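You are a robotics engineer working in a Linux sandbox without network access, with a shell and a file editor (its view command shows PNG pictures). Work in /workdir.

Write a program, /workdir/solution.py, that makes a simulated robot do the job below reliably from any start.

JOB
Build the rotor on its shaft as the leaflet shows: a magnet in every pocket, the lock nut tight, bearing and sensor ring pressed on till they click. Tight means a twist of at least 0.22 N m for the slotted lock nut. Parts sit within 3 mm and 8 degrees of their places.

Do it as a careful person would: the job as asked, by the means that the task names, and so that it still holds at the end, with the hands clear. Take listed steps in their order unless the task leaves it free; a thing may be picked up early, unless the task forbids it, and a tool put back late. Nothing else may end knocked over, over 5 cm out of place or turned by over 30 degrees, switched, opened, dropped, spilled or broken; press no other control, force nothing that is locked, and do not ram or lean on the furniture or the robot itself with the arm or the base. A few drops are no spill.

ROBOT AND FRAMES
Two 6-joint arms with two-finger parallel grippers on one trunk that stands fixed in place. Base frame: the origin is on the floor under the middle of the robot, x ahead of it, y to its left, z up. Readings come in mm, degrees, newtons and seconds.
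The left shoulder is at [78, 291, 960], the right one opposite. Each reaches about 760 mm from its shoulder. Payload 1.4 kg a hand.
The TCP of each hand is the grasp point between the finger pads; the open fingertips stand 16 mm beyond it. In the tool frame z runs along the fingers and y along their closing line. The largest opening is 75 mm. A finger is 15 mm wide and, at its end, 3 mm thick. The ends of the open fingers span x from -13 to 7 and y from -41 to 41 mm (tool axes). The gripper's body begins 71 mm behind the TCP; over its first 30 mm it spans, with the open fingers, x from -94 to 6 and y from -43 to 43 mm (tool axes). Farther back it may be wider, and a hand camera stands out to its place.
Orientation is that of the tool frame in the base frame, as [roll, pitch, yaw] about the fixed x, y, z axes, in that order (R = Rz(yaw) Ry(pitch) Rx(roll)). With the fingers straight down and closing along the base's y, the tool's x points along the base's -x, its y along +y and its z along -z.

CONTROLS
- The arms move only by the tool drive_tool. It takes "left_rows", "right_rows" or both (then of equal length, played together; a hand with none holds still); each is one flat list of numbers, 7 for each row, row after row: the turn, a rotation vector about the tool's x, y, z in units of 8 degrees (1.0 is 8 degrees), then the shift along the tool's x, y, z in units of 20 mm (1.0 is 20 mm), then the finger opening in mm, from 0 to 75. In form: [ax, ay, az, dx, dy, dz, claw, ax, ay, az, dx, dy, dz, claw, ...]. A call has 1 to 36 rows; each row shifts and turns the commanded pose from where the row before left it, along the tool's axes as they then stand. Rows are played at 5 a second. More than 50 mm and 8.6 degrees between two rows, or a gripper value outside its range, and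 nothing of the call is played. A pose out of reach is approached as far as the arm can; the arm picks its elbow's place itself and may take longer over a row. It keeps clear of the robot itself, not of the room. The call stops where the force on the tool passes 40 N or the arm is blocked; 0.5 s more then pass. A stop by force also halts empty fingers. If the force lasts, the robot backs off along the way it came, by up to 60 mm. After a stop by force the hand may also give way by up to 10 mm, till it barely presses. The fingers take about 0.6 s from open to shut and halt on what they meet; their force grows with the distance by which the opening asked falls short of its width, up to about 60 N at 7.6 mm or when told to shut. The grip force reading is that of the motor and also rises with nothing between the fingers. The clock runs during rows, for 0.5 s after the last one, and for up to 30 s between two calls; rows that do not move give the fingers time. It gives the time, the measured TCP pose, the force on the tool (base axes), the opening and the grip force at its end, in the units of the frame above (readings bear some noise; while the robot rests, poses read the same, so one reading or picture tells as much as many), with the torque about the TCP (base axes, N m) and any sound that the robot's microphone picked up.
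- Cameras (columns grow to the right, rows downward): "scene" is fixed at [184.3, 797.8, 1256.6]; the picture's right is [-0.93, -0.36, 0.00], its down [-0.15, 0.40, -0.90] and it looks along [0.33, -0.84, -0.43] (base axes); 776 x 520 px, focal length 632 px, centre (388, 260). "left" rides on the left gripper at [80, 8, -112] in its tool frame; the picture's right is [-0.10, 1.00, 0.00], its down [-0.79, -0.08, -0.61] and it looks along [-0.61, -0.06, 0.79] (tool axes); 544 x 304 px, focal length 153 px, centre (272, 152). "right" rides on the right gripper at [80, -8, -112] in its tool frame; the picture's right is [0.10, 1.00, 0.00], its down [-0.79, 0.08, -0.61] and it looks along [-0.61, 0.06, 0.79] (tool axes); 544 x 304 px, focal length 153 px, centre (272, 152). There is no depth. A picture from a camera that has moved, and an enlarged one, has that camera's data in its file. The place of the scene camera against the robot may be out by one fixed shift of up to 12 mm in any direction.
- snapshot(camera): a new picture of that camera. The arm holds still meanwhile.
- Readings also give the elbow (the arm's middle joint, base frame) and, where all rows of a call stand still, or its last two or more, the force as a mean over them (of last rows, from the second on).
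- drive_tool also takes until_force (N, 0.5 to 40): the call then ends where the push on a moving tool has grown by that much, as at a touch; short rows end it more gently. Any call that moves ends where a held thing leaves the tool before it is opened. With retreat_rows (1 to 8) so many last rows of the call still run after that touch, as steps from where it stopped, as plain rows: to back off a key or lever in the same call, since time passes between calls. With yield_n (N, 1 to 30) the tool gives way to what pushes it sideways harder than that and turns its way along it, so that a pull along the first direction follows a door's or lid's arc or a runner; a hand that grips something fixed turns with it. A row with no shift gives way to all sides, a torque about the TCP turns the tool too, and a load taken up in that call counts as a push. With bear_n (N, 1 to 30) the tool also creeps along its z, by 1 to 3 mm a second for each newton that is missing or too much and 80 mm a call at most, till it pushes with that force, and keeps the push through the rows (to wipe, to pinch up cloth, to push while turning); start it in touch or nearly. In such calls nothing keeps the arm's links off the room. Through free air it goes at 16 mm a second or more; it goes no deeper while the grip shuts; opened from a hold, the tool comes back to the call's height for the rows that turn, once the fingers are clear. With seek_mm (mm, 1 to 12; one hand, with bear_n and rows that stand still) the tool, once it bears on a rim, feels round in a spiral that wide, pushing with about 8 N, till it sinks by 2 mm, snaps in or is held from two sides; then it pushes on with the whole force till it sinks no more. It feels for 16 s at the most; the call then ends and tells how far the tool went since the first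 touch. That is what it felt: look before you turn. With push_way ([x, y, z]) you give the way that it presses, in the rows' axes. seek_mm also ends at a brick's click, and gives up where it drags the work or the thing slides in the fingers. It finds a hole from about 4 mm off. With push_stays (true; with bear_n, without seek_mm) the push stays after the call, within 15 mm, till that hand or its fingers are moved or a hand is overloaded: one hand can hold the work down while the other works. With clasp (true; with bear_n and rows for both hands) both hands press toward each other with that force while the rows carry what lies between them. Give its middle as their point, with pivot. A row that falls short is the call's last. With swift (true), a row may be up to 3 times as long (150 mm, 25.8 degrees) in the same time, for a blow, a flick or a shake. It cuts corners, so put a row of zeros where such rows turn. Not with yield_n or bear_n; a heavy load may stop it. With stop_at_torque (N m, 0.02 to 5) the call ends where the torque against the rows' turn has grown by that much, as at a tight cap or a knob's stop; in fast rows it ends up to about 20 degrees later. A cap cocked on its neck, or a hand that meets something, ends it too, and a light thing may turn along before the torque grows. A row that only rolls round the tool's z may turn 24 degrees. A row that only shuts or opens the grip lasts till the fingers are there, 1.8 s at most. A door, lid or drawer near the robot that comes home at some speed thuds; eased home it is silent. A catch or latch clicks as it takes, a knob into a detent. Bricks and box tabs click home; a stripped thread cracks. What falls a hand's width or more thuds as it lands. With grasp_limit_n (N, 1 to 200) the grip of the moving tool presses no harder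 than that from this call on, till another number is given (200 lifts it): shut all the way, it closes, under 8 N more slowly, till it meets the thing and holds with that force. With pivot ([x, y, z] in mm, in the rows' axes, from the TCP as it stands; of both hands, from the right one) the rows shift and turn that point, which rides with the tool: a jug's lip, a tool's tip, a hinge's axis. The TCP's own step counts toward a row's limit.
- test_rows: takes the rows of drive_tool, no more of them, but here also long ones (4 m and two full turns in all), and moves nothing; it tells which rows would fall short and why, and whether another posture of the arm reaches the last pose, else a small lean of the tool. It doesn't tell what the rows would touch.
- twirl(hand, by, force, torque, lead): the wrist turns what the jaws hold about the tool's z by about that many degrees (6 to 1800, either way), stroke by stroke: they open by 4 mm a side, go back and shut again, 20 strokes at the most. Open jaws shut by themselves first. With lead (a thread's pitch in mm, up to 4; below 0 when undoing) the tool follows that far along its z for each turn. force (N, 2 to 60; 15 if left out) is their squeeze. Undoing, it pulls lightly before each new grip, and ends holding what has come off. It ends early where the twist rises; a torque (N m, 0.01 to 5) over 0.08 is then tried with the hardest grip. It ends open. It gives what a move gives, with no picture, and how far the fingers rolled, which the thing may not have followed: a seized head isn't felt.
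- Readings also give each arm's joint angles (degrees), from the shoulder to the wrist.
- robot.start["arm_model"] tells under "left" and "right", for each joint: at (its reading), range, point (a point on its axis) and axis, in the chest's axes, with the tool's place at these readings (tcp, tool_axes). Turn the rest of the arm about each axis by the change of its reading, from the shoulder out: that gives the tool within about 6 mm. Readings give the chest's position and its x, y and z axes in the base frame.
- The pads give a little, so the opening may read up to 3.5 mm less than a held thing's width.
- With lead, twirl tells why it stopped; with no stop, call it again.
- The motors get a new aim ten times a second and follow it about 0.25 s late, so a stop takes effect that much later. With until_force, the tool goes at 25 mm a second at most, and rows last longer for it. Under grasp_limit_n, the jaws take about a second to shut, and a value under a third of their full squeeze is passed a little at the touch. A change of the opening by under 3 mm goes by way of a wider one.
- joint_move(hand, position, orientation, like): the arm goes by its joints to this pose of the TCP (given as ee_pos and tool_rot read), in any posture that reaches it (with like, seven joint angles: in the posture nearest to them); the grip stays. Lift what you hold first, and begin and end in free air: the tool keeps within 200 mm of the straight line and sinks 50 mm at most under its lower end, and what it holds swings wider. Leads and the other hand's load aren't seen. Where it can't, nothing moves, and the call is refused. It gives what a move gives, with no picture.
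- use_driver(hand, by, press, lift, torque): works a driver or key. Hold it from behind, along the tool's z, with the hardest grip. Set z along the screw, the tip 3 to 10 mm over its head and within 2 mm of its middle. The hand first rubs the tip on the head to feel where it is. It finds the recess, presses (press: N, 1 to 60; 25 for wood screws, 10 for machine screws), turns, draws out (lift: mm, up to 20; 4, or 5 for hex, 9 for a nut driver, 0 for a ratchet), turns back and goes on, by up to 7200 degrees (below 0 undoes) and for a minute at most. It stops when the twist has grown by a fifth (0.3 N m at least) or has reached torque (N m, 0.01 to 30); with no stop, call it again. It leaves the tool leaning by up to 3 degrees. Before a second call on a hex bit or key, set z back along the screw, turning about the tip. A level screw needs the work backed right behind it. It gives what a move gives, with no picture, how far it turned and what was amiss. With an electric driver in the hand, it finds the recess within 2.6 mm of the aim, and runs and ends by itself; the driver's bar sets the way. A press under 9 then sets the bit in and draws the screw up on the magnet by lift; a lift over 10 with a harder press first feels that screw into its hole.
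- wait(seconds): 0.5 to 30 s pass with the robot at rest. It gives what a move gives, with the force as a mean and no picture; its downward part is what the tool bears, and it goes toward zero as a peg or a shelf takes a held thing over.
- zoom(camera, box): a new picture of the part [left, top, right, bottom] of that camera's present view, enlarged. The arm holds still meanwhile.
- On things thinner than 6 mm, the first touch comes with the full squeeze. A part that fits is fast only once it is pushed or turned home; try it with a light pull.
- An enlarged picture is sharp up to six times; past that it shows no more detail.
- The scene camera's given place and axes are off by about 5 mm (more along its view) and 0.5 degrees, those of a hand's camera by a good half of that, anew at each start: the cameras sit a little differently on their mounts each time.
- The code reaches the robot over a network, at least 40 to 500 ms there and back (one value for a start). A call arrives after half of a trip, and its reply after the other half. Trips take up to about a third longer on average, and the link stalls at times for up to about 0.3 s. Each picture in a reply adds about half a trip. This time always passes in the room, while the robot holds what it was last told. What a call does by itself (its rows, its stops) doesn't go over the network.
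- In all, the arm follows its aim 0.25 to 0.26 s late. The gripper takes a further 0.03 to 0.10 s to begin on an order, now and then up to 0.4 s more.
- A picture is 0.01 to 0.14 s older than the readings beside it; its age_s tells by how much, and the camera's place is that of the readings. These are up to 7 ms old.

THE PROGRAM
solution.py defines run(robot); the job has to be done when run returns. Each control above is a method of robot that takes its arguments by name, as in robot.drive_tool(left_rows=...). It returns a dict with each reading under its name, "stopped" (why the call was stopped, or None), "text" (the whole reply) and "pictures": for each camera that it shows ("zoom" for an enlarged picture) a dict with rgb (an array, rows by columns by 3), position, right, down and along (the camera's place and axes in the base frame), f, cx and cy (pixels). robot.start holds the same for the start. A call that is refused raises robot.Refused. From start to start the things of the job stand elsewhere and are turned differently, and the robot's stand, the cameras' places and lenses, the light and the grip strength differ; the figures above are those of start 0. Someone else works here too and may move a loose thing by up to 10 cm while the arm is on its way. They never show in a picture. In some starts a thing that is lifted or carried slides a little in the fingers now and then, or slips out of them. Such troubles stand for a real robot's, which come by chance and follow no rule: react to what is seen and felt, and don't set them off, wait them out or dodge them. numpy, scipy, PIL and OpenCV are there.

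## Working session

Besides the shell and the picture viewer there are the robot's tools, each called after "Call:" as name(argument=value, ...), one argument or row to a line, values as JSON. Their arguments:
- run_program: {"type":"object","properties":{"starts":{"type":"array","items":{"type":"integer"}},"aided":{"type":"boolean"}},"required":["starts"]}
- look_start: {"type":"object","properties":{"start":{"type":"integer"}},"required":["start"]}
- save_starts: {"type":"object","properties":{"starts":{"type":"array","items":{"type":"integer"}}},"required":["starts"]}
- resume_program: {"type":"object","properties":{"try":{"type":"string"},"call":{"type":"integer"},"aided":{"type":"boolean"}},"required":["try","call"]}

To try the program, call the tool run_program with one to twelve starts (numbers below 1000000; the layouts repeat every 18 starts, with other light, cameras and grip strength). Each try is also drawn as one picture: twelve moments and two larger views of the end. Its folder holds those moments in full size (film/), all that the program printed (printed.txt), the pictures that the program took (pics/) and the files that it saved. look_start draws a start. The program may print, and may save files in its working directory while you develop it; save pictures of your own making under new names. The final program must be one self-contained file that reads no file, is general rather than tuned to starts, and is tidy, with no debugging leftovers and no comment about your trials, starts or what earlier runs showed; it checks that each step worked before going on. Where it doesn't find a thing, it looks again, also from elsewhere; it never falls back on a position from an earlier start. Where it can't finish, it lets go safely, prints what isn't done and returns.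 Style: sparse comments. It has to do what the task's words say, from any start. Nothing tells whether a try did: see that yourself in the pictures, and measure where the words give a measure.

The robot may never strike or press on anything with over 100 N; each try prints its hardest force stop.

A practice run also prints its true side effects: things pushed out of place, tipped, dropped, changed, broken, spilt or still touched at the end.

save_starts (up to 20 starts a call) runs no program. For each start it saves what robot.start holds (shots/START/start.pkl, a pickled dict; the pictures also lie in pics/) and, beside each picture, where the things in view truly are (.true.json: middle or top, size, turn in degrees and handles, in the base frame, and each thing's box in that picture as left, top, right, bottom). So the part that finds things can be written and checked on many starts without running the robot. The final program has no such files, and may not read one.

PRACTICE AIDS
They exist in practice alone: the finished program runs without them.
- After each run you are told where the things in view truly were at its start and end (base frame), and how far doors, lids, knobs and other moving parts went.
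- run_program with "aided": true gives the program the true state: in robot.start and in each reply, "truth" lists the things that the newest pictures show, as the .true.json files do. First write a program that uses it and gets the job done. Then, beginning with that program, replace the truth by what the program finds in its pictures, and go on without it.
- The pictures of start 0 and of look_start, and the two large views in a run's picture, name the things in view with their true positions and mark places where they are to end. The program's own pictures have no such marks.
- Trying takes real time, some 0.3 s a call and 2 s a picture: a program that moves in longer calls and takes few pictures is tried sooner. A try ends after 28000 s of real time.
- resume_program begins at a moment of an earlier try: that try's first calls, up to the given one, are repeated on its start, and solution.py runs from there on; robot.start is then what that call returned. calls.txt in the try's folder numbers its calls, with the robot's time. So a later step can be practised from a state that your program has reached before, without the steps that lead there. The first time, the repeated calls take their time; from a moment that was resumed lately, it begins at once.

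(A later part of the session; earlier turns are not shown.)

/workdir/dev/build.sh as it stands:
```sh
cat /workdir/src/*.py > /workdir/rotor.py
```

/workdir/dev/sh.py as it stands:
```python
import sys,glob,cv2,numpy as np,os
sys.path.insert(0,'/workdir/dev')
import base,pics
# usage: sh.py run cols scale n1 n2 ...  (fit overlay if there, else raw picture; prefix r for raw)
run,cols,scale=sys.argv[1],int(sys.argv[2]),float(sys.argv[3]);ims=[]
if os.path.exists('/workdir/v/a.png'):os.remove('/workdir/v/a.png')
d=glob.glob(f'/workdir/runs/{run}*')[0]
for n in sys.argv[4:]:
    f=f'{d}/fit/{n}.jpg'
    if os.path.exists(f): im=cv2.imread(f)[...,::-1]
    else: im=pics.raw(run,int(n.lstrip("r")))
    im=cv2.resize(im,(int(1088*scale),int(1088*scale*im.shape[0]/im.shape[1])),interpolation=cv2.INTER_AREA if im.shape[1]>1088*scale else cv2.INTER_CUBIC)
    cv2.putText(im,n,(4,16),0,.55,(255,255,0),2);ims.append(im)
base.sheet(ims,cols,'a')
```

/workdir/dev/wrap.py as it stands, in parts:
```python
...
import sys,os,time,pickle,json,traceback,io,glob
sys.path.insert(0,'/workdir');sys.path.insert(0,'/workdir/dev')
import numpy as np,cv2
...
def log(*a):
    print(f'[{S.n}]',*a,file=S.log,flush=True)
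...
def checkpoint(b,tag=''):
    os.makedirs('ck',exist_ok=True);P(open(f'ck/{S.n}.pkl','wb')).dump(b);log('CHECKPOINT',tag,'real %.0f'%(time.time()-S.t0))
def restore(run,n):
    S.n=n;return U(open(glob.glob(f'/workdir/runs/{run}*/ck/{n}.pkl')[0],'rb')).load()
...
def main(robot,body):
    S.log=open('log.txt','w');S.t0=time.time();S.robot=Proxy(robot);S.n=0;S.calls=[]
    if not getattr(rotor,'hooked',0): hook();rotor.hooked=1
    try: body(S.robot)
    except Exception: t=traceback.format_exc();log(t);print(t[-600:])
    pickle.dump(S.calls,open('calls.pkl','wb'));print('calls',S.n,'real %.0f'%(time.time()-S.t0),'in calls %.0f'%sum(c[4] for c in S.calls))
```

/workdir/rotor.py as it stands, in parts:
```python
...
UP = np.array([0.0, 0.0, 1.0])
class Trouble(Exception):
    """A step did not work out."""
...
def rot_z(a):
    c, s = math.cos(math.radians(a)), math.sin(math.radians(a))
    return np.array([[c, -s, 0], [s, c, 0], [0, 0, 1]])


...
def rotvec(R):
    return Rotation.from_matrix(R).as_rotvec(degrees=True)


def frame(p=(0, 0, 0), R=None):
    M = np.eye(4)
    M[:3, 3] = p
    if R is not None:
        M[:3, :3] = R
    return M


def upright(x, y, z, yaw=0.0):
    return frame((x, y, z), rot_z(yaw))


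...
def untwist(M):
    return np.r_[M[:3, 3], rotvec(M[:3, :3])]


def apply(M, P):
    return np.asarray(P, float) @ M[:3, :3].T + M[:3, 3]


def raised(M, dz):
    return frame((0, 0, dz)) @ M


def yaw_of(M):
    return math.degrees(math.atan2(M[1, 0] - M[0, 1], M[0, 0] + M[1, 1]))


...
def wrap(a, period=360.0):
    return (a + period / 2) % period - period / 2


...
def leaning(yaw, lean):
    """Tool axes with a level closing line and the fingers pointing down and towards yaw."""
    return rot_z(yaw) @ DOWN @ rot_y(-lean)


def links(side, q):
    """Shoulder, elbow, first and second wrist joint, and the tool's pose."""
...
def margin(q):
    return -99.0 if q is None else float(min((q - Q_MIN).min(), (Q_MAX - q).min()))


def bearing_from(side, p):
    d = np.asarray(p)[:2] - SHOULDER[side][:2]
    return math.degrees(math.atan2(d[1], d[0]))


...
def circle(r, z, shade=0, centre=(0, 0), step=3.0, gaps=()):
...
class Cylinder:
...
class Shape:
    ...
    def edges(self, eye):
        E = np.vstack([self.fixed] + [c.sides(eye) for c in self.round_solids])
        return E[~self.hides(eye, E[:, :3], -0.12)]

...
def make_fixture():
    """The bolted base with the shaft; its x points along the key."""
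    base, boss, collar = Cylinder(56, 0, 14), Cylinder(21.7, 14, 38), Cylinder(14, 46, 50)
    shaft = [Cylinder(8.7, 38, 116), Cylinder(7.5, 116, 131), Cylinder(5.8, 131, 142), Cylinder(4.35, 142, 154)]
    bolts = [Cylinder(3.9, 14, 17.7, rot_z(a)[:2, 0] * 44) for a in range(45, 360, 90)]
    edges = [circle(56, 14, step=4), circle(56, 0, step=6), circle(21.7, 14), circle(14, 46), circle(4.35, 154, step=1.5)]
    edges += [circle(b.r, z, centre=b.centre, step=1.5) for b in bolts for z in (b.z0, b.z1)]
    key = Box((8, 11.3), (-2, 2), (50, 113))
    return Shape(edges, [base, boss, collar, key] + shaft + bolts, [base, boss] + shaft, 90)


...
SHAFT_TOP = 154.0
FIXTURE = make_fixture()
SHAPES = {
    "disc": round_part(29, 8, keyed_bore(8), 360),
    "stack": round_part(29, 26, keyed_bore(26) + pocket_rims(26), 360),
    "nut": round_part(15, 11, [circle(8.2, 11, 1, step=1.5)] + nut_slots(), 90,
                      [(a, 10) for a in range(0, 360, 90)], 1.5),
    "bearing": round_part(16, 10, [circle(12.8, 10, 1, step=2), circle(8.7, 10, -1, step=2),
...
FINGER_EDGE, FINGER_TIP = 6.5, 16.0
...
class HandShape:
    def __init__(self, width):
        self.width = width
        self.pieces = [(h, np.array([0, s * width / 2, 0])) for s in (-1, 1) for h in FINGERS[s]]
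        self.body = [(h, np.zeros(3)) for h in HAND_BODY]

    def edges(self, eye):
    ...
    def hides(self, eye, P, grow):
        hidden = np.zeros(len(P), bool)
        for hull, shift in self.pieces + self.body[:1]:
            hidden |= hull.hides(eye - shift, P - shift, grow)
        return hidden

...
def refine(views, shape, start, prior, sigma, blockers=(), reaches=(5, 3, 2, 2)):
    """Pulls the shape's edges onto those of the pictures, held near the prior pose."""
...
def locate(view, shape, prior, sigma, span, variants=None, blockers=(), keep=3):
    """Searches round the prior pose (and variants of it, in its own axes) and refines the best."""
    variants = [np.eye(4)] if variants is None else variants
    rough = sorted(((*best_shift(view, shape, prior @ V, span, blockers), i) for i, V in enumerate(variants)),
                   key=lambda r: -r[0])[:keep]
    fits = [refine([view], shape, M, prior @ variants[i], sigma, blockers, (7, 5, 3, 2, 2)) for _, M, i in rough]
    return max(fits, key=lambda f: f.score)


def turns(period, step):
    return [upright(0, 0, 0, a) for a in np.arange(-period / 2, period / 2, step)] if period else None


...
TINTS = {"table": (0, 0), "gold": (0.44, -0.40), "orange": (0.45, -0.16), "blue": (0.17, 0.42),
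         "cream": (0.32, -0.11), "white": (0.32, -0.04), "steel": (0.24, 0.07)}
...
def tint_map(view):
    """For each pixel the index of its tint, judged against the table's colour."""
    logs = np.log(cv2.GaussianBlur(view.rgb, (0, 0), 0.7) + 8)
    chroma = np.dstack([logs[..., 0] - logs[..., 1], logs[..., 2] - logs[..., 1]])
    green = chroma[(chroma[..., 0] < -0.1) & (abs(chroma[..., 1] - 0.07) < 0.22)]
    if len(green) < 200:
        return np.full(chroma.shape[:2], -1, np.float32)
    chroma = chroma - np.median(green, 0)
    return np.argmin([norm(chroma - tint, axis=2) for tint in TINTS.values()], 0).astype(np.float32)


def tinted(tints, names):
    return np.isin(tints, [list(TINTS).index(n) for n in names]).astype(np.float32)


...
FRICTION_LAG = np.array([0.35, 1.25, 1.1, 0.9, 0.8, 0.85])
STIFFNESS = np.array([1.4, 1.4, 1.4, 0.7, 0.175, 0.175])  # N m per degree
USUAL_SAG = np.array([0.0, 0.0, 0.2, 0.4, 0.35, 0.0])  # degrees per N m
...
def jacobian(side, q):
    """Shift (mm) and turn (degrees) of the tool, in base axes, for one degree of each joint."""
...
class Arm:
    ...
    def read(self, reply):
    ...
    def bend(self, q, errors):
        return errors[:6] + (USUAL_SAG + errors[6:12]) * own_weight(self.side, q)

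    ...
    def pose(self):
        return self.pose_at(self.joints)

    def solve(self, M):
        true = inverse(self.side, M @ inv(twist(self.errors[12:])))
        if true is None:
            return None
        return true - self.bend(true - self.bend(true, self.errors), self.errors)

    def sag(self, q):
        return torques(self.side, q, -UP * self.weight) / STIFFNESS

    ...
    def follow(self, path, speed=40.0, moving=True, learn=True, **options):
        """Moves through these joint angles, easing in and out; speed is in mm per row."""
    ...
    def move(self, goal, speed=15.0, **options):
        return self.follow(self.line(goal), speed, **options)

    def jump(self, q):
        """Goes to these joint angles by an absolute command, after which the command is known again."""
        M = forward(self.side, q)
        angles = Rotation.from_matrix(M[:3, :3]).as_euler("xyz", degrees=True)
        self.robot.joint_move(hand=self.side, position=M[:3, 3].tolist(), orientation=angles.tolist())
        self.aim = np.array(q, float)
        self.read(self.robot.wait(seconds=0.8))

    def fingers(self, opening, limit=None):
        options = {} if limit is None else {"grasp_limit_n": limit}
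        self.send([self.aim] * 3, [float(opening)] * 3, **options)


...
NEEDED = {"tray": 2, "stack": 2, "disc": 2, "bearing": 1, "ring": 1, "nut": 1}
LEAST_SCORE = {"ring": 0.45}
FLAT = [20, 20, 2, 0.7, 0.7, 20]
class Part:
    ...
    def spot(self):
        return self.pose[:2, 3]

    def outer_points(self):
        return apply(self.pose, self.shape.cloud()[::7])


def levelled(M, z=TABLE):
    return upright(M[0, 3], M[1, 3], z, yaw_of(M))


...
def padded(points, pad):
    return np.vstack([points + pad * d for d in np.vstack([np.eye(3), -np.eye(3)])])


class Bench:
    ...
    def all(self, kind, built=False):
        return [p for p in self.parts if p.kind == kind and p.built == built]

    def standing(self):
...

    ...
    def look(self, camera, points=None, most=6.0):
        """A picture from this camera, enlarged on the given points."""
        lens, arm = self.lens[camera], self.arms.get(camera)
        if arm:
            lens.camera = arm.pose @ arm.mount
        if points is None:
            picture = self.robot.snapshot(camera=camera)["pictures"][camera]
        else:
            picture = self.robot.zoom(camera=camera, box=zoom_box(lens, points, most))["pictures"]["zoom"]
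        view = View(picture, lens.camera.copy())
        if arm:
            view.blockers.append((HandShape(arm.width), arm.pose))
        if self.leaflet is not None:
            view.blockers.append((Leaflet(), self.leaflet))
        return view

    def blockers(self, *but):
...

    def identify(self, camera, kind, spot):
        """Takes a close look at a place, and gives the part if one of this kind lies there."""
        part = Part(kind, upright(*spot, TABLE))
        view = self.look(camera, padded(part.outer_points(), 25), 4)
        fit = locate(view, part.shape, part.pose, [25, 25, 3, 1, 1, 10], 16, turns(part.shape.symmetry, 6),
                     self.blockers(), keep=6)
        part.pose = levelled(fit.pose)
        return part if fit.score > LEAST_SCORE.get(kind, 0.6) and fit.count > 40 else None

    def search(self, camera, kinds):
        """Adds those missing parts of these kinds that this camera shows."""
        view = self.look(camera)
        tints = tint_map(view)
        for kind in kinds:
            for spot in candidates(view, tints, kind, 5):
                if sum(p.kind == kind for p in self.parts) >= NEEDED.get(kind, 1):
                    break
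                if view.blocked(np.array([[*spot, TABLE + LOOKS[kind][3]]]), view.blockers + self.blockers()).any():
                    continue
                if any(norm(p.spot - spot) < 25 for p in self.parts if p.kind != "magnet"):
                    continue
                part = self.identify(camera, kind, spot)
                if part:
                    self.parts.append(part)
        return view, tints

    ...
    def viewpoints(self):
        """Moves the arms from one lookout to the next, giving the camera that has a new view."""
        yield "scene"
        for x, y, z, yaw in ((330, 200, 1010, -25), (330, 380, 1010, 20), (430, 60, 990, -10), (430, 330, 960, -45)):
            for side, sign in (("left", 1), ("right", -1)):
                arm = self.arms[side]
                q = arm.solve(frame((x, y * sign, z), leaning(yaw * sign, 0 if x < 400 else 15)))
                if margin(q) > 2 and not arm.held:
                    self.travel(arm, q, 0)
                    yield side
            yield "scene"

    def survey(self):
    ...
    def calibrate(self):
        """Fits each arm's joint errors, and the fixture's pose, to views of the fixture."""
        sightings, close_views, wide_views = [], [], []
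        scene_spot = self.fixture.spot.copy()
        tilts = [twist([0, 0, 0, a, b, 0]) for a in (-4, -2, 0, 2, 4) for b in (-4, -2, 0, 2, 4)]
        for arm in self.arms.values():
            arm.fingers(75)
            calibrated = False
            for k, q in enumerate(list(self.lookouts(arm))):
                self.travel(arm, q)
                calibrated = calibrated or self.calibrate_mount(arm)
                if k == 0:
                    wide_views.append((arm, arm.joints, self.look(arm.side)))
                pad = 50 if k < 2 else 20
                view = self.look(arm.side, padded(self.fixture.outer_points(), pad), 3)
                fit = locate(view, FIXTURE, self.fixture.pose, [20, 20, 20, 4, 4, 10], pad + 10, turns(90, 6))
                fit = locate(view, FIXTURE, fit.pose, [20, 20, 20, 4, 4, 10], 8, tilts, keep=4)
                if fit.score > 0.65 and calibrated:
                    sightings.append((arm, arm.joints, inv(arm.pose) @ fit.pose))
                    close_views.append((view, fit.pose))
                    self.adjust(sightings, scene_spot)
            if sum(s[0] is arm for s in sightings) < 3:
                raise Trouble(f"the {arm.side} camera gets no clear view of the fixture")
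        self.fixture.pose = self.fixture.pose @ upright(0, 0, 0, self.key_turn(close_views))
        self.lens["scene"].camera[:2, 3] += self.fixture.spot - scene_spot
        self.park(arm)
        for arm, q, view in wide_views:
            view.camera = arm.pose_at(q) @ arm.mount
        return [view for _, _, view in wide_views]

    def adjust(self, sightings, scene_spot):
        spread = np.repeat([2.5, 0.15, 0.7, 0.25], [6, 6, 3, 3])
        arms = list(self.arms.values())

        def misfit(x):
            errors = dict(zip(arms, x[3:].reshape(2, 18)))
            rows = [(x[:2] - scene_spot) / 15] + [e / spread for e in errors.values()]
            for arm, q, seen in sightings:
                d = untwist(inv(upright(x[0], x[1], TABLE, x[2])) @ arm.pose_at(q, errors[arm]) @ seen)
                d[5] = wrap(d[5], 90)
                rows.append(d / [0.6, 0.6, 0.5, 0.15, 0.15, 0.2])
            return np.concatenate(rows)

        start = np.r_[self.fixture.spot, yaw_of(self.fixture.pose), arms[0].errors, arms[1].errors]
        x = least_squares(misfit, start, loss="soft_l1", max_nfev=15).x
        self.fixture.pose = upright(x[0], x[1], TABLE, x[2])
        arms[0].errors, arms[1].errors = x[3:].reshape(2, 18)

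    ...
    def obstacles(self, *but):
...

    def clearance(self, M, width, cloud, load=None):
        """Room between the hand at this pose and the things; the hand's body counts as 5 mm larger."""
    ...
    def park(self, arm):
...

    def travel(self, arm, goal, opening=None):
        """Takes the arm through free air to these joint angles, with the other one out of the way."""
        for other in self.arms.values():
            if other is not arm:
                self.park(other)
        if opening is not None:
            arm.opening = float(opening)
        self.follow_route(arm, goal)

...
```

View /workdir/v/a.png

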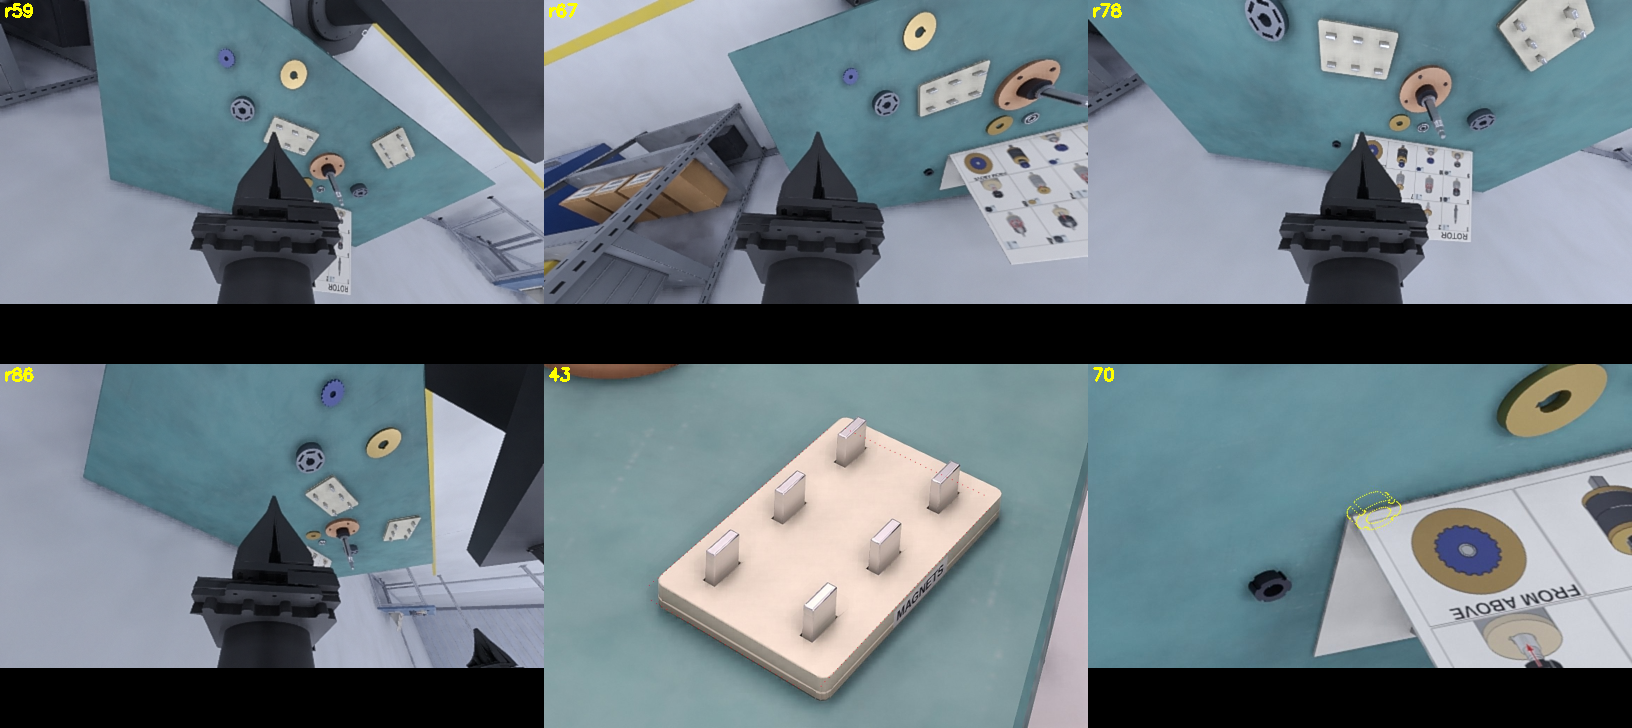

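```bash
cd /workdir && python3 - <<'EOF'
import re
def sub(f,a,b,c=1):
    s=open(f).read();assert a in s,(f,a);open(f,'w').write(s.replace(a,b,c))
open('dev/ed.py','w').write('''def sub(f,a,b,c=1):
    f='/workdir/'+f;s=open(f).read();assert a in s,(f,a);open(f,'w').write(s.replace(a,b,c))
def cut(f,a,b,new):
    f='/workdir/'+f;s=open(f).read();i=s.index(a);j=s.index(b,i) if b else len(s);open(f,'w').write(s[:i]+new+s[j:])
''')
sub('src/d_survey.py','''    chroma = chroma - np.median(green, 0)
    return np.argmin([norm(chroma - tint, axis=2) for tint in TINTS.values()], 0).astype(np.float32)
''','''    chroma = chroma - np.median(green, 0)
    tints = np.argmin([norm(chroma - tint, axis=2) for tint in TINTS.values()], 0).astype(np.float32)
    light, bare = logs.mean(2), tinted(tints, ["table"])
    around = cv2.blur(light * bare, (41, 41)) / (cv2.blur(bare, (41, 41)) + 1e-6)
    tints[(bare > 0) & (light < around - 0.45)] = list(TINTS).index("steel")
    return tints
''')
sub('src/c_vision.py','''    fits = [refine([view], shape, M, prior @ variants[i], sigma, blockers, (7, 5, 3, 2, 2)) for _, M, i in rough]
    return max(fits, key=lambda f: f.score)
''','''    fits = [refine([view], shape, M, prior @ variants[i], sigma, blockers, (7, 5, 3, 2, 2)) for _, M, i in rough]
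    _, M, i = rough[0]
    fits.append(refine([view], shape, M, prior @ variants[i], sigma, blockers, (14, 10, 7, 5, 3, 2, 2)))
    return max(fits, key=lambda f: f.score)
''')
sub('src/e_arm.py','''    def sag(self, q):''','''    def blockers(self):
        """The hand and the links, as they hide things from another camera."""
        joints = links(self.side, self.joints + self.bend(self.joints, self.errors))[:4]
        shapes = [(HandShape(self.width, 4), self.pose)]
        for a, b in itertools.pairwise(joints):
            R = Rotation.align_vectors([b - a], [UP])[0].as_matrix()
            shapes.append((Cylinder(48, -35, norm(b - a) + 35), frame(a, R)))
        return shapes

    def sag(self, q):''')
sub('src/b_shapes.py','''    def __init__(self, width):
        self.width = width
''','''    def __init__(self, width, boxes=2):
        self.width, self.boxes = width, boxes
''')
sub('src/b_shapes.py','self.pieces + self.body[:1]','self.pieces + self.body[:self.boxes]')
sub('src/f_job.py','''        if self.leaflet is not None:
            view.blockers''','''        for other in self.arms.values():
            if other is not arm:
                view.blockers += other.blockers()
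        if self.leaflet is not None:
            view.blockers''')
sub('src/f_job.py','''        fit = locate(view, part.shape, part.pose, [25, 25, 3, 1, 1, 10], 16, turns(part.shape.symmetry, 6),
                     self.blockers(), keep=6)
        part.pose = levelled(fit.pose)
        return part if fit.score > LEAST_SCORE.get(kind, 0.6) and fit.count > 40 else None
''','''        sigma = [25, 25, 3 if self.leaflet is not None else 10, 1, 1, 10]
        fit = locate(view, part.shape, part.pose, sigma, 16, turns(part.shape.symmetry, 6), self.blockers(), 6)
        part.pose = fit.pose
        whole = len(part.shape.edges(apply(inv(fit.pose), view.camera[:3, 3])))
        if fit.score < LEAST_SCORE.get(kind, 0.62) or fit.count < (0.85 if kind == "tray" else 0.6) * whole:
            return None
        if kind == "nut" and locate(view, SHAPES["bearing"], fit.pose, sigma, 4).score > fit.score:
            return None
        others = [p for p in self.standing() if p.kind != "magnet"]
        return None if any(norm(p.spot - part.spot) < p.shape.radius + 8 for p in others) else part
''')
sub('src/f_job.py','''                if part:
                    self.parts.append(part)''','''                if part:
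                    part.pose = part.pose if kind == "fixture" else levelled(part.pose)
                    self.parts.append(part)''')
sub('src/f_job.py','LEAST_SCORE = {"ring": 0.45}','LEAST_SCORE = {"ring": 0.5, "tray": 0.8}')
sub('src/f_job.py','''        scene_spot = self.fixture.spot.copy()
''','''        first = self.fixture.pose[:3, 3].copy()
        self.fixture.pose = levelled(self.fixture.pose)
''')
sub('src/f_job.py','self.adjust(sightings, scene_spot)','self.adjust(sightings, first[:2])')
sub('src/f_job.py','def adjust(self, sightings, scene_spot)','def adjust(self, sightings, rough_spot)')
sub('src/f_job.py','(x[:2] - scene_spot) / 15','(x[:2] - rough_spot) / 15')
sub('src/f_job.py','''        self.lens["scene"].camera[:2, 3] += self.fixture.spot - scene_spot
        self.park(arm)
''','''        self.park(arm)
        view = self.look("scene", padded(self.fixture.outer_points(), 30), 4)
        fit = locate(view, FIXTURE, self.fixture.pose, [12, 12, 12, 0.5, 0.5, 0.5], 25)
        if fit.score > 0.65 and fit.count > 150:
            self.lens["scene"].camera[:3, 3] += (self.fixture.pose - fit.pose)[:3, 3]
''')
sub('src/b_shapes.py','''    return Shape(edges, [base, boss, collar, key] + shaft + bolts, [base, boss] + shaft, 90)''','''    shape = Shape(edges, [base, boss, collar, key] + shaft + bolts, [base, boss] + shaft, 90)
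    shape.radius, shape.height = 56.0, 14.0
    return shape''')
sub('src/f_job.py','''((330, 200, 1010, -25), (330, 380, 1010, 20), (430, 60, 990, -10), (430, 330, 960, -45))''','''((330, 200, 1010, -25), (330, 380, 1010, 20), (480, 200, 960, 0), (430, 60, 990, -10),
                             (470, 380, 940, -45))''')
EOF
cat > src/g_pick.py <<'EOF'
# ---------------------------------------------------------------- picking up

# width across the fingers, opening to approach with, height of the fingertips' corner, squeeze, weight
HOLD = {"disc": (58.0, 75, 1.8, 40, 1.5), "stack": (58.0, 75, 14.0, 60, 3.6), "nut": (30.0, 44, 3.2, 30, 0.4),
        "bearing": (32.0, 46, 2.5, 60, 0.4), "ring": (34.0, 48, 2.5, 60, 0.1), "magnet": (16.6, 27, 14.5, 20, 0.1)}
LEANS = range(5, 56, 5)
HOVER = 50.0


def hand_on(kind, pose, heading, lean):
    """The tool's pose for holding a part that stands upright at this pose."""
    R = leaning(heading, lean)
    corner = pose[:3, 3] + UP * HOLD[kind][2] - rot_z(heading)[:, 0] * (2.0 if kind != "magnet" else 1.2)
    return frame(corner - R @ [FINGER_EDGE, 0, FINGER_TIP], R)


class Plan:
    def __init__(self, cost, arm, lean, heading, goal=None, goal_heading=None):
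        self.cost, self.arm, self.lean, self.heading = cost, arm, lean, heading
        self.goal, self.goal_heading = goal, goal_heading


class Picker(Bench):

    def strain(self, arm, M, heading, rise):
        """How awkward this tool pose is, up to rise mm above it; infinite if out of reach."""
        spare = min(margin(arm.solve(raised(M, dz))) for dz in (0, rise))
        if spare < 3:
            return math.inf
        return (wrap(heading - bearing_from(arm.side, M[:3, 3])) / 55) ** 2 + max(0.0, 10 - spare) ** 2 / 15

    def crowding(self, M, width, cloud, rises=(0, 15, 35), least=1.0):
        room = min(self.clearance(raised(M, dz), width, cloud) for dz in rises)
        return math.inf if room < least else max(0.0, least + 7 - room) ** 2 / 12

    def grasps(self, part, pose, headings=None, rise=HOVER):
        """Reachable ways to hold the part at this pose, by arm and lean."""
        ways = {}
        for arm in self.arms.values():
            out = bearing_from(arm.side, pose[:3, 3])
            for heading in range(-180, 180, 10) if headings is None else headings:
                if abs(wrap(heading - out)) > 112:
                    continue
                for lean in LEANS:
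                    cost = self.strain(arm, hand_on(part.kind, pose, heading, lean), heading, rise)
                    if cost < math.inf:
                        ways.setdefault((arm, lean), []).append((cost, heading))
        return ways

    @staticmethod
    def cheapest(plans, extra):
        """The best plan once a slow further cost is added; None if all are ruled out."""
        best = None
        for plan in sorted(plans, key=lambda p: p.cost):
            if best and plan.cost >= best.cost:
                break
            plan.cost += extra(plan)
            if plan.cost < (best.cost if best else math.inf):
                best = plan
        return best

    def pick_crowding(self, part):
        cloud, known = self.obstacles(part), {}

        def extra(plan):
            key = plan.heading, plan.lean
            if key not in known:
                known[key] = self.crowding(hand_on(part.kind, part.pose, *key), HOLD[part.kind][1], cloud)
            return known[key]
        return extra

    def sight(self, arm, part, span=14.0):
        """Measures a part on the table from this hand, and its neighbours with it."""
        view = self.look(arm.side, padded(part.outer_points(), span + 4), 5)
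        variants = None
        if part.shape.symmetry == 360:
            variants = turns(360, 6 if span > 8 else 60)
        elif part.shape.symmetry:
            variants = turns(part.shape.symmetry, 6) if span > 8 else None
        fit = locate(view, part.shape, part.pose, [span, span, 1.5, 0.5, 0.5, 4], span, variants, self.blockers(part), 6)
        if fit.score < LEAST_SCORE.get(part.kind, 0.62) - 0.07 or fit.count < 40:
            return False
        part.pose = levelled(fit.pose, fit.pose[2, 3])
        return True

    def steer(self, arm, goal, point, within):
        """Brings the tool to the goal, judged at a point in the tool's axes, mostly with the wrist alone."""
        for _ in range(4):
            miss = apply(goal, point) - apply(arm.pose, point)
            turn = rotvec(goal[:3, :3] @ arm.pose[:3, :3].T)
            if norm(miss[:2]) < within and abs(miss[2]) < max(within, 0.8) and norm(turn) < 2:
                return
            if norm(miss[:2]) > 4 or abs(miss[2]) > 4 or norm(turn) > 2:
                arm.move(goal, 8)
            else:
                arm.trim(point, miss, turn[2])

    def grab(self, arm, part, heading, lean):
        """From above the part, closes the fingers on it and lifts it; tells whether it is held."""
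        width, opening, height, squeeze, weight = HOLD[part.kind]
        tip = [FINGER_EDGE, 0, FINGER_TIP]
        arm.move(raised(hand_on(part.kind, part.pose, heading, lean), part.shape.height - height + 5))
        if not self.sight(arm, part, 6):
            return False
        goal = hand_on(part.kind, part.pose, heading, lean)
        arm.move(raised(goal, 1.5), 8)
        self.steer(arm, goal, tip, 1.2)
        arm.fingers(0, squeeze)
        if not width - 5 < arm.width < width + 1.5:
            arm.fingers(opening)
            return False
        arm.held, arm.grip, arm.weight = part, inv(arm.pose) @ part.pose, weight
        arm.grip[1, 3] = 0
        arm.move(raised(goal, 35))
        return self.check_hold(arm, span=6)

    def check_hold(self, arm, view=None, span=2.5):
        """Measures how the held part sits in the fingers."""
        part = arm.held
        part.pose = arm.pose @ arm.grip
        view = view or self.look(arm.side, padded(part.outer_points(), 10), 5)
        fit = locate(view, part.shape, part.pose, [span, span, span, 1.5, 1.5, 1.5], span, None, self.blockers(part))
        if fit.score < 0.5:
            return False
        part.pose, arm.grip = fit.pose, inv(arm.pose) @ fit.pose
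        return True


EOF
python3 - <<'EOF'
import sys;sys.path.insert(0,'/workdir/dev')
from ed import *
sub('src/e_arm.py','''    def jump(self, q):''','''    def trim(self, point, miss, turn=0.0):
        """A small correction of a point on the tool: by the wrist, and by the shoulder for the height."""
        J = jacobian(self.side, self.joints)
        J[:3] += np.radians(np.cross(J[3:].T, self.pose[:3, :3] @ point)).T
        moving = np.array([False, abs(miss[2]) > 0.8, False, True, True, True])
        weight = np.array([1, 1, 1 if moving[1] else 0.1, 0.1, 0.1, 0.5])
        step = np.zeros(6)
        step[moving] = np.linalg.lstsq(J[:, moving] * weight[:, None], np.r_[miss, 0, 0, turn] * weight, rcond=None)[0]
        return self.follow([self.joints + step], moving=moving & (abs(step) > [0, 0, 0, 0.025, 0.035, 0.15]), learn=False)

    def jump(self, q):''')
EOF
cat > src/h_build.py <<'EOF'
# ---------------------------------------------------------------- building

class Builder(Picker):

    def top(self):
        """Height above the table at which the next part will sit."""
        return 50.0 + sum(p.shape.height for p in self.parts if p.built and p.kind in ("disc", "stack"))

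    def plan_slide(self, part):
        """A grip that takes a keyed part from the table onto the shaft."""
        seat = self.fixture.pose @ frame((0, 0, self.top()))
        turn = yaw_of(seat) - yaw_of(part.pose)
        plans = []
        for (arm, lean), ways in self.grasps(part, part.pose).items():
            for cost, heading in ways:
                M = hand_on(part.kind, seat, heading + turn, lean)
                cost += 2 * self.strain(arm, M, heading + turn, SHAFT_TOP + 12 - self.top())
                cost += ((lean - 25) / 18) ** 2 + self.drop(part.kind, lean) / 8
                if cost < math.inf:
                    plans.append(Plan(cost, arm, lean, heading, seat, heading + turn))
        return self.cheapest(plans, self.pick_crowding(part))

    def drop(self, kind, lean):
        """How far above its seat a part must be let go for the hand to clear the shaft's end."""
        room = 72 / math.cos(math.radians(lean)) + HOLD[kind][2] - 3
        return max(0.0, SHAFT_TOP - self.top() - room)

    def see_shaft(self, arm):
        """The fixture's pose as this hand sees it now, with the held part measured in the same picture."""
        arm.held.pose = arm.pose @ arm.grip
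        base = apply(self.fixture.pose, circle(48, 14, step=20)[:, :3])
        view = self.look(arm.side, padded(np.vstack([base, arm.held.outer_points()]), 5))
        if not self.check_hold(arm, view):
            raise Trouble("lost sight of held")
        fit = locate(view, FIXTURE, self.fixture.pose, [3, 3, 2, 0.4, 0.4, 0.5], 6, None, self.blockers(self.fixture))
        return fit.pose


EOF
sh dev/build.sh
cat > solution.py <<'EOF'
import sys;sys.path.insert(0,'/workdir/dev')
from wrap import *
from rotor import *
def body(robot):
    b=Builder(robot)
    b.survey()
    for p in b.parts:
        if p.kind!='magnet':log(p.kind,p.spot,round(yaw_of(p.pose),1))
    checkpoint(b)
    plans=[(b.plan_slide(p),p) for p in b.all('disc')];log([vars(x[0]) for x in plans if x[0]])
    plan,part=min([x for x in plans if x[0]],key=lambda x:x[0].cost);arm=plan.arm
    b.travel(arm,arm.solve(raised(hand_on('disc',part.pose,plan.heading,plan.lean),HOVER)),75)
    log(b.sight(arm,part))
    log(b.grab(arm,part,plan.heading,plan.lean),arm.width,untwist(arm.grip))
    checkpoint(b)
    F=b.fixture.pose
    b.travel(arm,arm.solve(F@frame((0,0,166))@inv(arm.grip)))
    for h in (163,145,134,134,119,119,119):
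        F=b.see_shaft(arm);log('REL',untwist(inv(F)@part.pose))
        goal=F@frame((0,0,h))@inv(arm.grip)
        b.steer(arm,goal,arm.grip[:3,3],.3)
    F=b.see_shaft(arm);log('REL',untwist(inv(F)@part.pose))
    checkpoint(b)
def run(robot): main(robot,body)
EOF
```

```text
(no output)
```

Call:
run_program(
  starts=[0],
)

```text
start 0: the program ran to its end; ended at 152 s after 104 calls; force stops 0; side effects: ro disc is still touched; picture: runs/011_start0/film.png
truly, at the start (base frame, mm): balance disc middle [587.0, 90.0, 744.0], turned -92.0 degrees; lamination stack middle [512.0, 292.0, 753.0], turned 83.0 degrees; magnet blank middle [313.0, 284.0, 756.0], turned -18.0 degrees; magnet blank middle [299.0, 238.0, 756.0], turned -18.0 degrees; magnet blank middle [284.0, 192.0, 756.0], turned -18.0 degrees; magnet blank middle [359.0, 269.0, 756.0], turned -18.0 degrees; magnet blank middle [344.0, 224.0, 756.0], turned -18.0 degrees; magnet blank middle [330.0, 178.0, 756.0], turned -18.0 degrees; lamination stack middle [427.0, -228.0, 753.0], turned -92.0 degrees; magnet blank middle [412.0, -28.0, 756.0], turned 7.0 degrees; magnet blank middle [418.0, -75.0, 756.0], turned 7.0 degrees; magnet blank middle [424.0, -123.0, 756.0], turned 7.0 degrees; magnet blank middle [460.0, -22.0, 756.0], turned 7.0 degrees; magnet blank middle [465.0, -69.0, 756.0], turned 7.0 degrees; magnet blank middle [471.0, -117.0, 756.0], turned 7.0 degrees; balance disc middle [301.0, -160.0, 744.0], turned 87.0 degrees
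truly, at the end (base frame, mm): balance disc middle [479.0, 101.0, 864.0], turned -85.0 degrees; lamination stack middle [512.0, 292.0, 753.0], turned 83.0 degrees; magnet blank middle [313.0, 284.0, 756.0], turned -18.0 degrees; magnet blank middle [299.0, 238.0, 756.0], turned -18.0 degrees; magnet blank middle [284.0, 192.0, 756.0], turned -18.0 degrees; magnet blank middle [359.0, 269.0, 756.0], turned -18.0 degrees; magnet blank middle [344.0, 224.0, 756.0], turned -18.0 degrees; magnet blank middle [330.0, 178.0, 756.0], turned -18.0 degrees; lamination stack middle [427.0, -228.0, 753.0], turned -92.0 degrees; magnet blank middle [412.0, -28.0, 756.0], turned 7.0 degrees; magnet blank middle [418.0, -75.0, 756.0], turned 7.0 degrees; magnet blank middle [424.0, -123.0, 756.0], turned 7.0 degrees; magnet blank middle [460.0, -22.0, 756.0], turned 7.0 degrees; magnet blank middle [465.0, -69.0, 756.0], turned 7.0 degrees; magnet blank middle [471.0, -117.0, 756.0], turned 7.0 degrees; balance disc middle [301.0, -160.0, 744.0], turned 87.0 degrees
calls 104 real 161 in calls 143
```

```bash
cd /workdir && awk '/fixture \[/{p=1} p' runs/011_start0/log.txt | cut -c1-150; ls runs/011_start0/fit/*.jpg | sed 's/.*\///' | sort -n | tail -12 | tr '\n' ' '
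```

```text
[67] fixture [475.95 101.79] -89.4
[67] tray [318.07 234.27] -17.8
[67] stack [509.08 293.84] 83.1
[67] disc [583.25  90.76] -93.1
[67] bearing [581.02 164.12] -0.0
[67] tray [437.56 -68.46] 7.7
[67] stack [ 426.33 -227.44] -91.2
[67] disc [ 298.5  -159.23] 87.2
[67] ring [ 344.96 -310.79] 0.0
[67] nut [730.82 -71.25] 46.5
[67] CHECKPOINT  real 105
[67] [{'cost': 2.2267537835452433, 'arm': <rotor.Arm object at 0x7fbf0530d940>, 'lean': 45, 'heading': -50, 'goal': array([[  0.01,   1.  ,   0.  , 47
       [ -1.  ,   0.01,   0.  , 101.79],
       [  0.  ,   0.  ,   1.  , 790.  ],
       [  0.  ,   0.  ,   0.  ,   1.  ]]), 'goal_heading': -46.35686286729022}, {'cost': np.float64(7.988502578124372), 'arm': <rotor.Arm object at 0x
       [ -1.  ,   0.01,   0.  , 101.79],
       [  0.  ,   0.  ,   1.  , 790.  ],
       [  0.  ,   0.  ,   0.  ,   1.  ]]), 'goal_heading': -316.5934597233952}]
[68]   mv l dq [-33.4  35.4   1.  -77.1 -23.3 -28. ] err [-0.24 -0.21  0.63  0.1   0.21 -0.07] mm [-3.81 -0.66 -2.05]
[69]   fit disc 0.92 134 [-1.79 -0.23 -1.69 -0.59  0.22  1.16]
[69] True
[70]   mv l dq [ 0.4  5.1  0.8 -6.3 -0.3 -0.1] err [-0.09 -0.57  0.29  0.19  0.12 -0.32] mm [-0.58 -0.21  3.13]
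[71]   fit disc 0.91 134 [ 1.09  0.24  0.02 -0.58  0.19 -0.54]
[72]   mv l dq [-0.   2.  -0.4 -1.5 -0.   0.4] err [ 0.03 -0.15 -0.2  -0.05 -0.09 -0.22] mm [ 1.94 -0.42  2.63]
[73]   mv l dq [-0.   0.4  0.2 -0.2  0.1  0.2] err [ 0.03  0.14 -0.16  0.13 -0.09  0.06] mm [ 0.   -0.04 -0.62]
[75]   mv l dq [-0.  -4.7 -0.6  5.3  0.1 -0.3] err [ 0.01  0.97 -0.14  0.59  0.3   0.18] mm [-3.66  1.91 -9.52]
[76]   fit disc 0.91 117 [ 1.43  1.31  0.27 -0.52  0.22 -2.67]
[76] True 56.9 [   4.84   -0.     19.21   52.43 -125.8   -22.1 ]
[76] CHECKPOINT  real 120
[77]   mv l dq [ -4.2 -36.4  24.8   7.    6.2   8. ] err [ 0.4   0.15 -0.11  1.73 -0.17 -0.11] mm [-4.09  4.46 -4.19]
[78]   fit disc 0.82 123 [-0.21 -0.11 -4.84 -1.74  1.47 -0.92]
[78]   fit fixture 0.79 212 [ 0.65 -0.27  0.26 -0.19 -0.12  0.01]
[78] REL [ -5.26  -5.   156.44  -3.18   2.14  -0.73]
[79]   mv l dq [-0.3 -1.5  2.8 -5.5  0.1  1.4] err [-0.03  0.57 -0.39  1.11  0.22 -0.01] mm [-1.78  1.11 -4.47]
[80]   mv l dq [ 0.  -0.6  0.4 -1.1 -0.2  0. ] err [ 0.12  0.05  0.32  0.93  0.02 -0.01] mm [-4.08  2.57 -4.57]
[81]   mv l dq [-0.1 -0.  -0.3 -0.9 -0.   0. ] err [-0.12 -0.05  0.19  0.55  0.02  0.2 ] mm [-3.1   0.02 -2.12]
[82]   mv l dq [ 0.  -0.   0.  -0.8  0.3 -0.3] err [-0.02 -0.15 -0.05  0.64 -0.01  0.07] mm [-1.86  0.4  -0.1 ]
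[83]   fit disc 0.84 121 [ 1.15  1.   -0.28  0.53 -0.11 -1.02]
[83]   fit fixture 0.76 161 [ 0.88  0.17  1.86 -0.14 -0.29  0.  ]
[83] REL [  0.89  -1.35 160.79   0.27   0.37  -0.99]
[84]   mv l dq [ 0.1  1.6  2.1 -3.7  0.3  1. ] err [ 0.15  0.05  0.37  0.37  0.06 -0.09] mm [-2.44  2.43 -3.61]
[85]   mv l dq [ 0.  -0.1  0.  -0.9 -0.4  0.2] err [ 0.07  0.01 -0.05  0.68  0.11 -0.2 ] mm [-1.46  1.56 -1.43]
[86]   mv l dq [ 0.   0.   0.  -0.6 -0.3  0.3] err [ 0.    0.25  0.02  0.52 -0.02  0.02] mm [-1.97  0.65 -3.21]
[87]   mv l dq [ 0.  -0.3  0.  -0.5  0.  -0. ] err [ 0.    0.09  0.06  0.41 -0.02  0.12] mm [-1.74  0.49 -1.97]
[88]   fit disc 0.82 119 [-0.24 -0.32  0.11  0.62 -0.81 -0.66]
[88]   fit fixture 0.78 218 [ 0.23  1.2   0.84  0.29 -0.06  0.11]
[88] REL [ -0.78  -2.22 143.96  -0.37  -1.45  -0.69]
[89]   mv l dq [-0.9  1.4  0.4 -1.6  2.2  0. ] err [ 0.09  0.06  0.24  0.15 -0.06  0.2 ] mm [-1.68  1.07 -2.25]
[90]   mv l dq [ 0.  -0.1  0.  -0.5 -0.1 -0.1] err [ 0.   -0.02 -0.11  0.53  0.14  0.12] mm [-0.99  0.71 -0.49]
[91]   mv l dq [ 0.   0.   0.  -0.4 -0.1 -0.1] err [-0.03 -0.02  0.06  0.02  0.06  0.12] mm [-0.41 -0.01 -0.24]
[92]   mv l dq [ 0.   0.   0.  -0.1  0.  -0.1] err [-0.02 -0.01  0.02  0.08 -0.01  0.15] mm [-0.49 -0.12 -0.21]
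[93]   fit disc 0.84 116 [-0.3  -0.22  0.09 -0.05  0.06 -0.53]
[93]   fit fixture 0.81 232 [-0.18  1.05  1.48  0.06  0.09  0.17]
[93] REL [ -0.12  -1.16 133.52   0.14  -0.31  -0.51]
[94]   mv l dq [ 0.   0.   0.  -0.3  0.2  0.5] err [ 0.    0.01 -0.1   0.04 -0.07 -0.14] mm [ 0.37 -0.25  0.49]
[95]   mv l dq [0.  0.  0.  0.1 0.1 0.1] err [-0.03 -0.06  0.26  0.45  0.16  0.22] mm [-2.69  1.13 -2.32]
[96]   mv l dq [ 0.   0.   0.  -0.8 -0.1 -0.2] err [-0.03  0.15 -0.05  0.82  0.09  0.01] mm [-2.51  1.   -2.79]
[97]   mv l dq [ 0.  -0.1  0.  -0.8 -0.  -0. ] err [-0.03 -0.06  0.    0.67  0.03 -0.04] mm [-2.09  0.71 -1.14]
[98]   fit disc 0.82 112 [-0.02 -0.04 -0.02 -0.04  0.01 -0.92]
[98]   fit fixture 0.80 236 [ 0.82  0.28  1.61  0.05 -0.09  0.36]
[98] REL [ -1.47  -1.59 132.5   -0.23  -0.01  -1.14]
[99]   mv l dq [-0.5  1.7  1.5 -3.6  1.2  1.1] err [-0.02 -0.1   0.25 -0.05  0.06  0.03] mm [-1.08  0.38 -0.7 ]
[100]   mv l dq [ 0.   0.   0.  -0.3 -0.  -0. ] err [-0.03  0.07 -0.08  0.31  0.06  0.05] mm [-0.69  0.14 -0.8 ]
[101]   mv l dq [ 0.   0.   0.  -0.2  0.  -0.1] err [ 0.    0.01  0.07 -0.13 -0.    0.08] mm [ 0.   -0.06 -0.17]
[102]   fit disc 0.84 103 [-0.12 -0.17  0.12 -0.01 -0.03  0.08]
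[102]   fit fixture 0.80 245 [ 0.78 -0.32  0.71 -0.25 -0.03 -0.13]
[102] REL [ -0.12  -0.18 119.6    0.45  -0.07   0.62]
[103]   fit disc 0.83 104 [-0.03  0.06 -0.02  0.04 -0.    0.01]
[103]   fit fixture 0.80 245 [ 0.68 -0.32  0.66 -0.27 -0.03 -0.12]
[103] REL [ -0.07  -0.16 119.63   0.51  -0.08   0.62]
[104]   fit disc 0.83 104 [-0.03 -0.02  0.   -0.01  0.03  0.06]
[104]   fit fixture 0.80 245 [ 0.63 -0.38  0.68 -0.28 -0.01 -0.1 ]
[104] REL [ -0.08  -0.16 119.62   0.52  -0.08   0.65]
[104] CHECKPOINT  real 161
67.jpg 69.jpg 71.jpg 76.jpg 78.jpg 83.jpg 88.jpg 93.jpg 98.jpg 102.jpg 103.jpg 104.jpg 
```

```bash
cd /workdir && python3 dev/sh.py 011 3 .55 71 76 78 83 93 104
```

```text
(no output)
```

View /workdir/v/a.png

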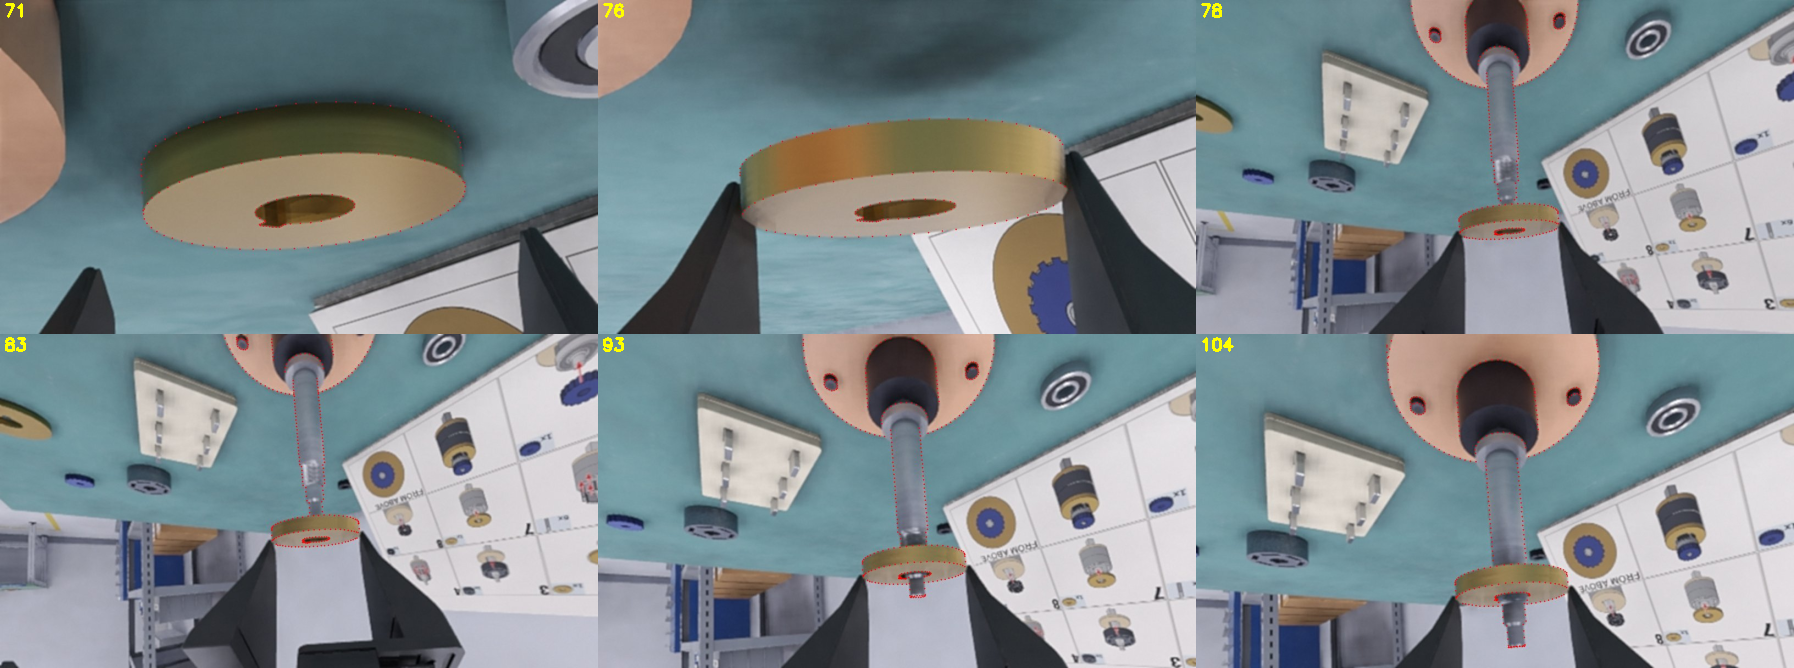

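```bash
cd /workdir && sed -i 's/STIFFNESS = np.array(\[1.4, 1.4, 1.4, 0.7, 0.175, 0.175\])/STIFFNESS = np.array([1.4, 1.4, 1.4, 0.175, 0.175, 0.175])/' src/e_arm.py && sh dev/build.sh && cat > solution.py <<'EOF'
import sys;sys.path.insert(0,'/workdir/dev')
from wrap import *
from rotor import *
def body(robot):
    b=restore('011',104);arm=b.arms['left'];part=arm.held
    arm.lag={1:FRICTION_LAG.copy(),-1:FRICTION_LAG.copy()}
    def rel():
        F=b.see_shaft(arm);log('REL',untwist(inv(F)@part.pose),arm.reply['left_contact_force'],arm.aim-arm.q);return F
    F=rel()
    arm.move(F@frame((0,0,107))@inv(arm.grip),4);F=rel()
    for a in (-4,4,-8):
        if (inv(F)@part.pose)[2,3]<109.5:break
        arm.move(F@upright(0,0,105,a)@inv(arm.grip),4);F=rel()
    for h in (90,70,55):
        arm.move(F@frame((0,0,h))@inv(arm.grip),6);F=rel()
    checkpoint(b)
    arm.fingers(75);arm.held=None;arm.weight=0
    b.look('left',padded(b.fixture.outer_points(),10))
def run(robot): main(robot,body)
EOF
```

```text
(no output)
```

Call:
resume_program(
  try="011_start0",
  call=104,
)

```text
start 0: the program ran to its end; ended at 163 s after 11 calls; force stops 0; side effects: none; picture: runs/012_start0/film.png
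truly, at the start (base frame, mm): balance disc middle [587.0, 90.0, 744.0], turned -92.0 degrees; lamination stack middle [512.0, 292.0, 753.0], turned 83.0 degrees; magnet blank middle [313.0, 284.0, 756.0], turned -18.0 degrees; magnet blank middle [299.0, 238.0, 756.0], turned -18.0 degrees; magnet blank middle [284.0, 192.0, 756.0], turned -18.0 degrees; magnet blank middle [359.0, 269.0, 756.0], turned -18.0 degrees; magnet blank middle [344.0, 224.0, 756.0], turned -18.0 degrees; magnet blank middle [330.0, 178.0, 756.0], turned -18.0 degrees; lamination stack middle [427.0, -228.0, 753.0], turned -92.0 degrees; magnet blank middle [412.0, -28.0, 756.0], turned 7.0 degrees; magnet blank middle [418.0, -75.0, 756.0], turned 7.0 degrees; magnet blank middle [424.0, -123.0, 756.0], turned 7.0 degrees; magnet blank middle [460.0, -22.0, 756.0], turned 7.0 degrees; magnet blank middle [465.0, -69.0, 756.0], turned 7.0 degrees; magnet blank middle [471.0, -117.0, 756.0], turned 7.0 degrees; balance disc middle [301.0, -160.0, 744.0], turned 87.0 degrees
truly, at the end (base frame, mm): balance disc middle [480.0, 100.0, 795.0], turned -86.0 degrees; lamination stack middle [512.0, 292.0, 753.0], turned 83.0 degrees; magnet blank middle [313.0, 284.0, 756.0], turned -18.0 degrees; magnet blank middle [299.0, 238.0, 756.0], turned -18.0 degrees; magnet blank middle [284.0, 192.0, 756.0], turned -18.0 degrees; magnet blank middle [359.0, 269.0, 756.0], turned -18.0 degrees; magnet blank middle [344.0, 224.0, 756.0], turned -18.0 degrees; magnet blank middle [330.0, 178.0, 756.0], turned -18.0 degrees; lamination stack middle [427.0, -228.0, 753.0], turned -92.0 degrees; magnet blank middle [412.0, -28.0, 756.0], turned 7.0 degrees; magnet blank middle [418.0, -75.0,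 756.0], turned 7.0 degrees; magnet blank middle [424.0, -123.0, 756.0], turned 7.0 degrees; magnet blank middle [460.0, -22.0, 756.0], turned 7.0 degrees; magnet blank middle [465.0, -69.0, 756.0], turned 7.0 degrees; magnet blank middle [471.0, -117.0, 756.0], turned 7.0 degrees; balance disc middle [301.0, -160.0, 744.0], turned 87.0 degrees
calls 115 real 19 in calls 18
```

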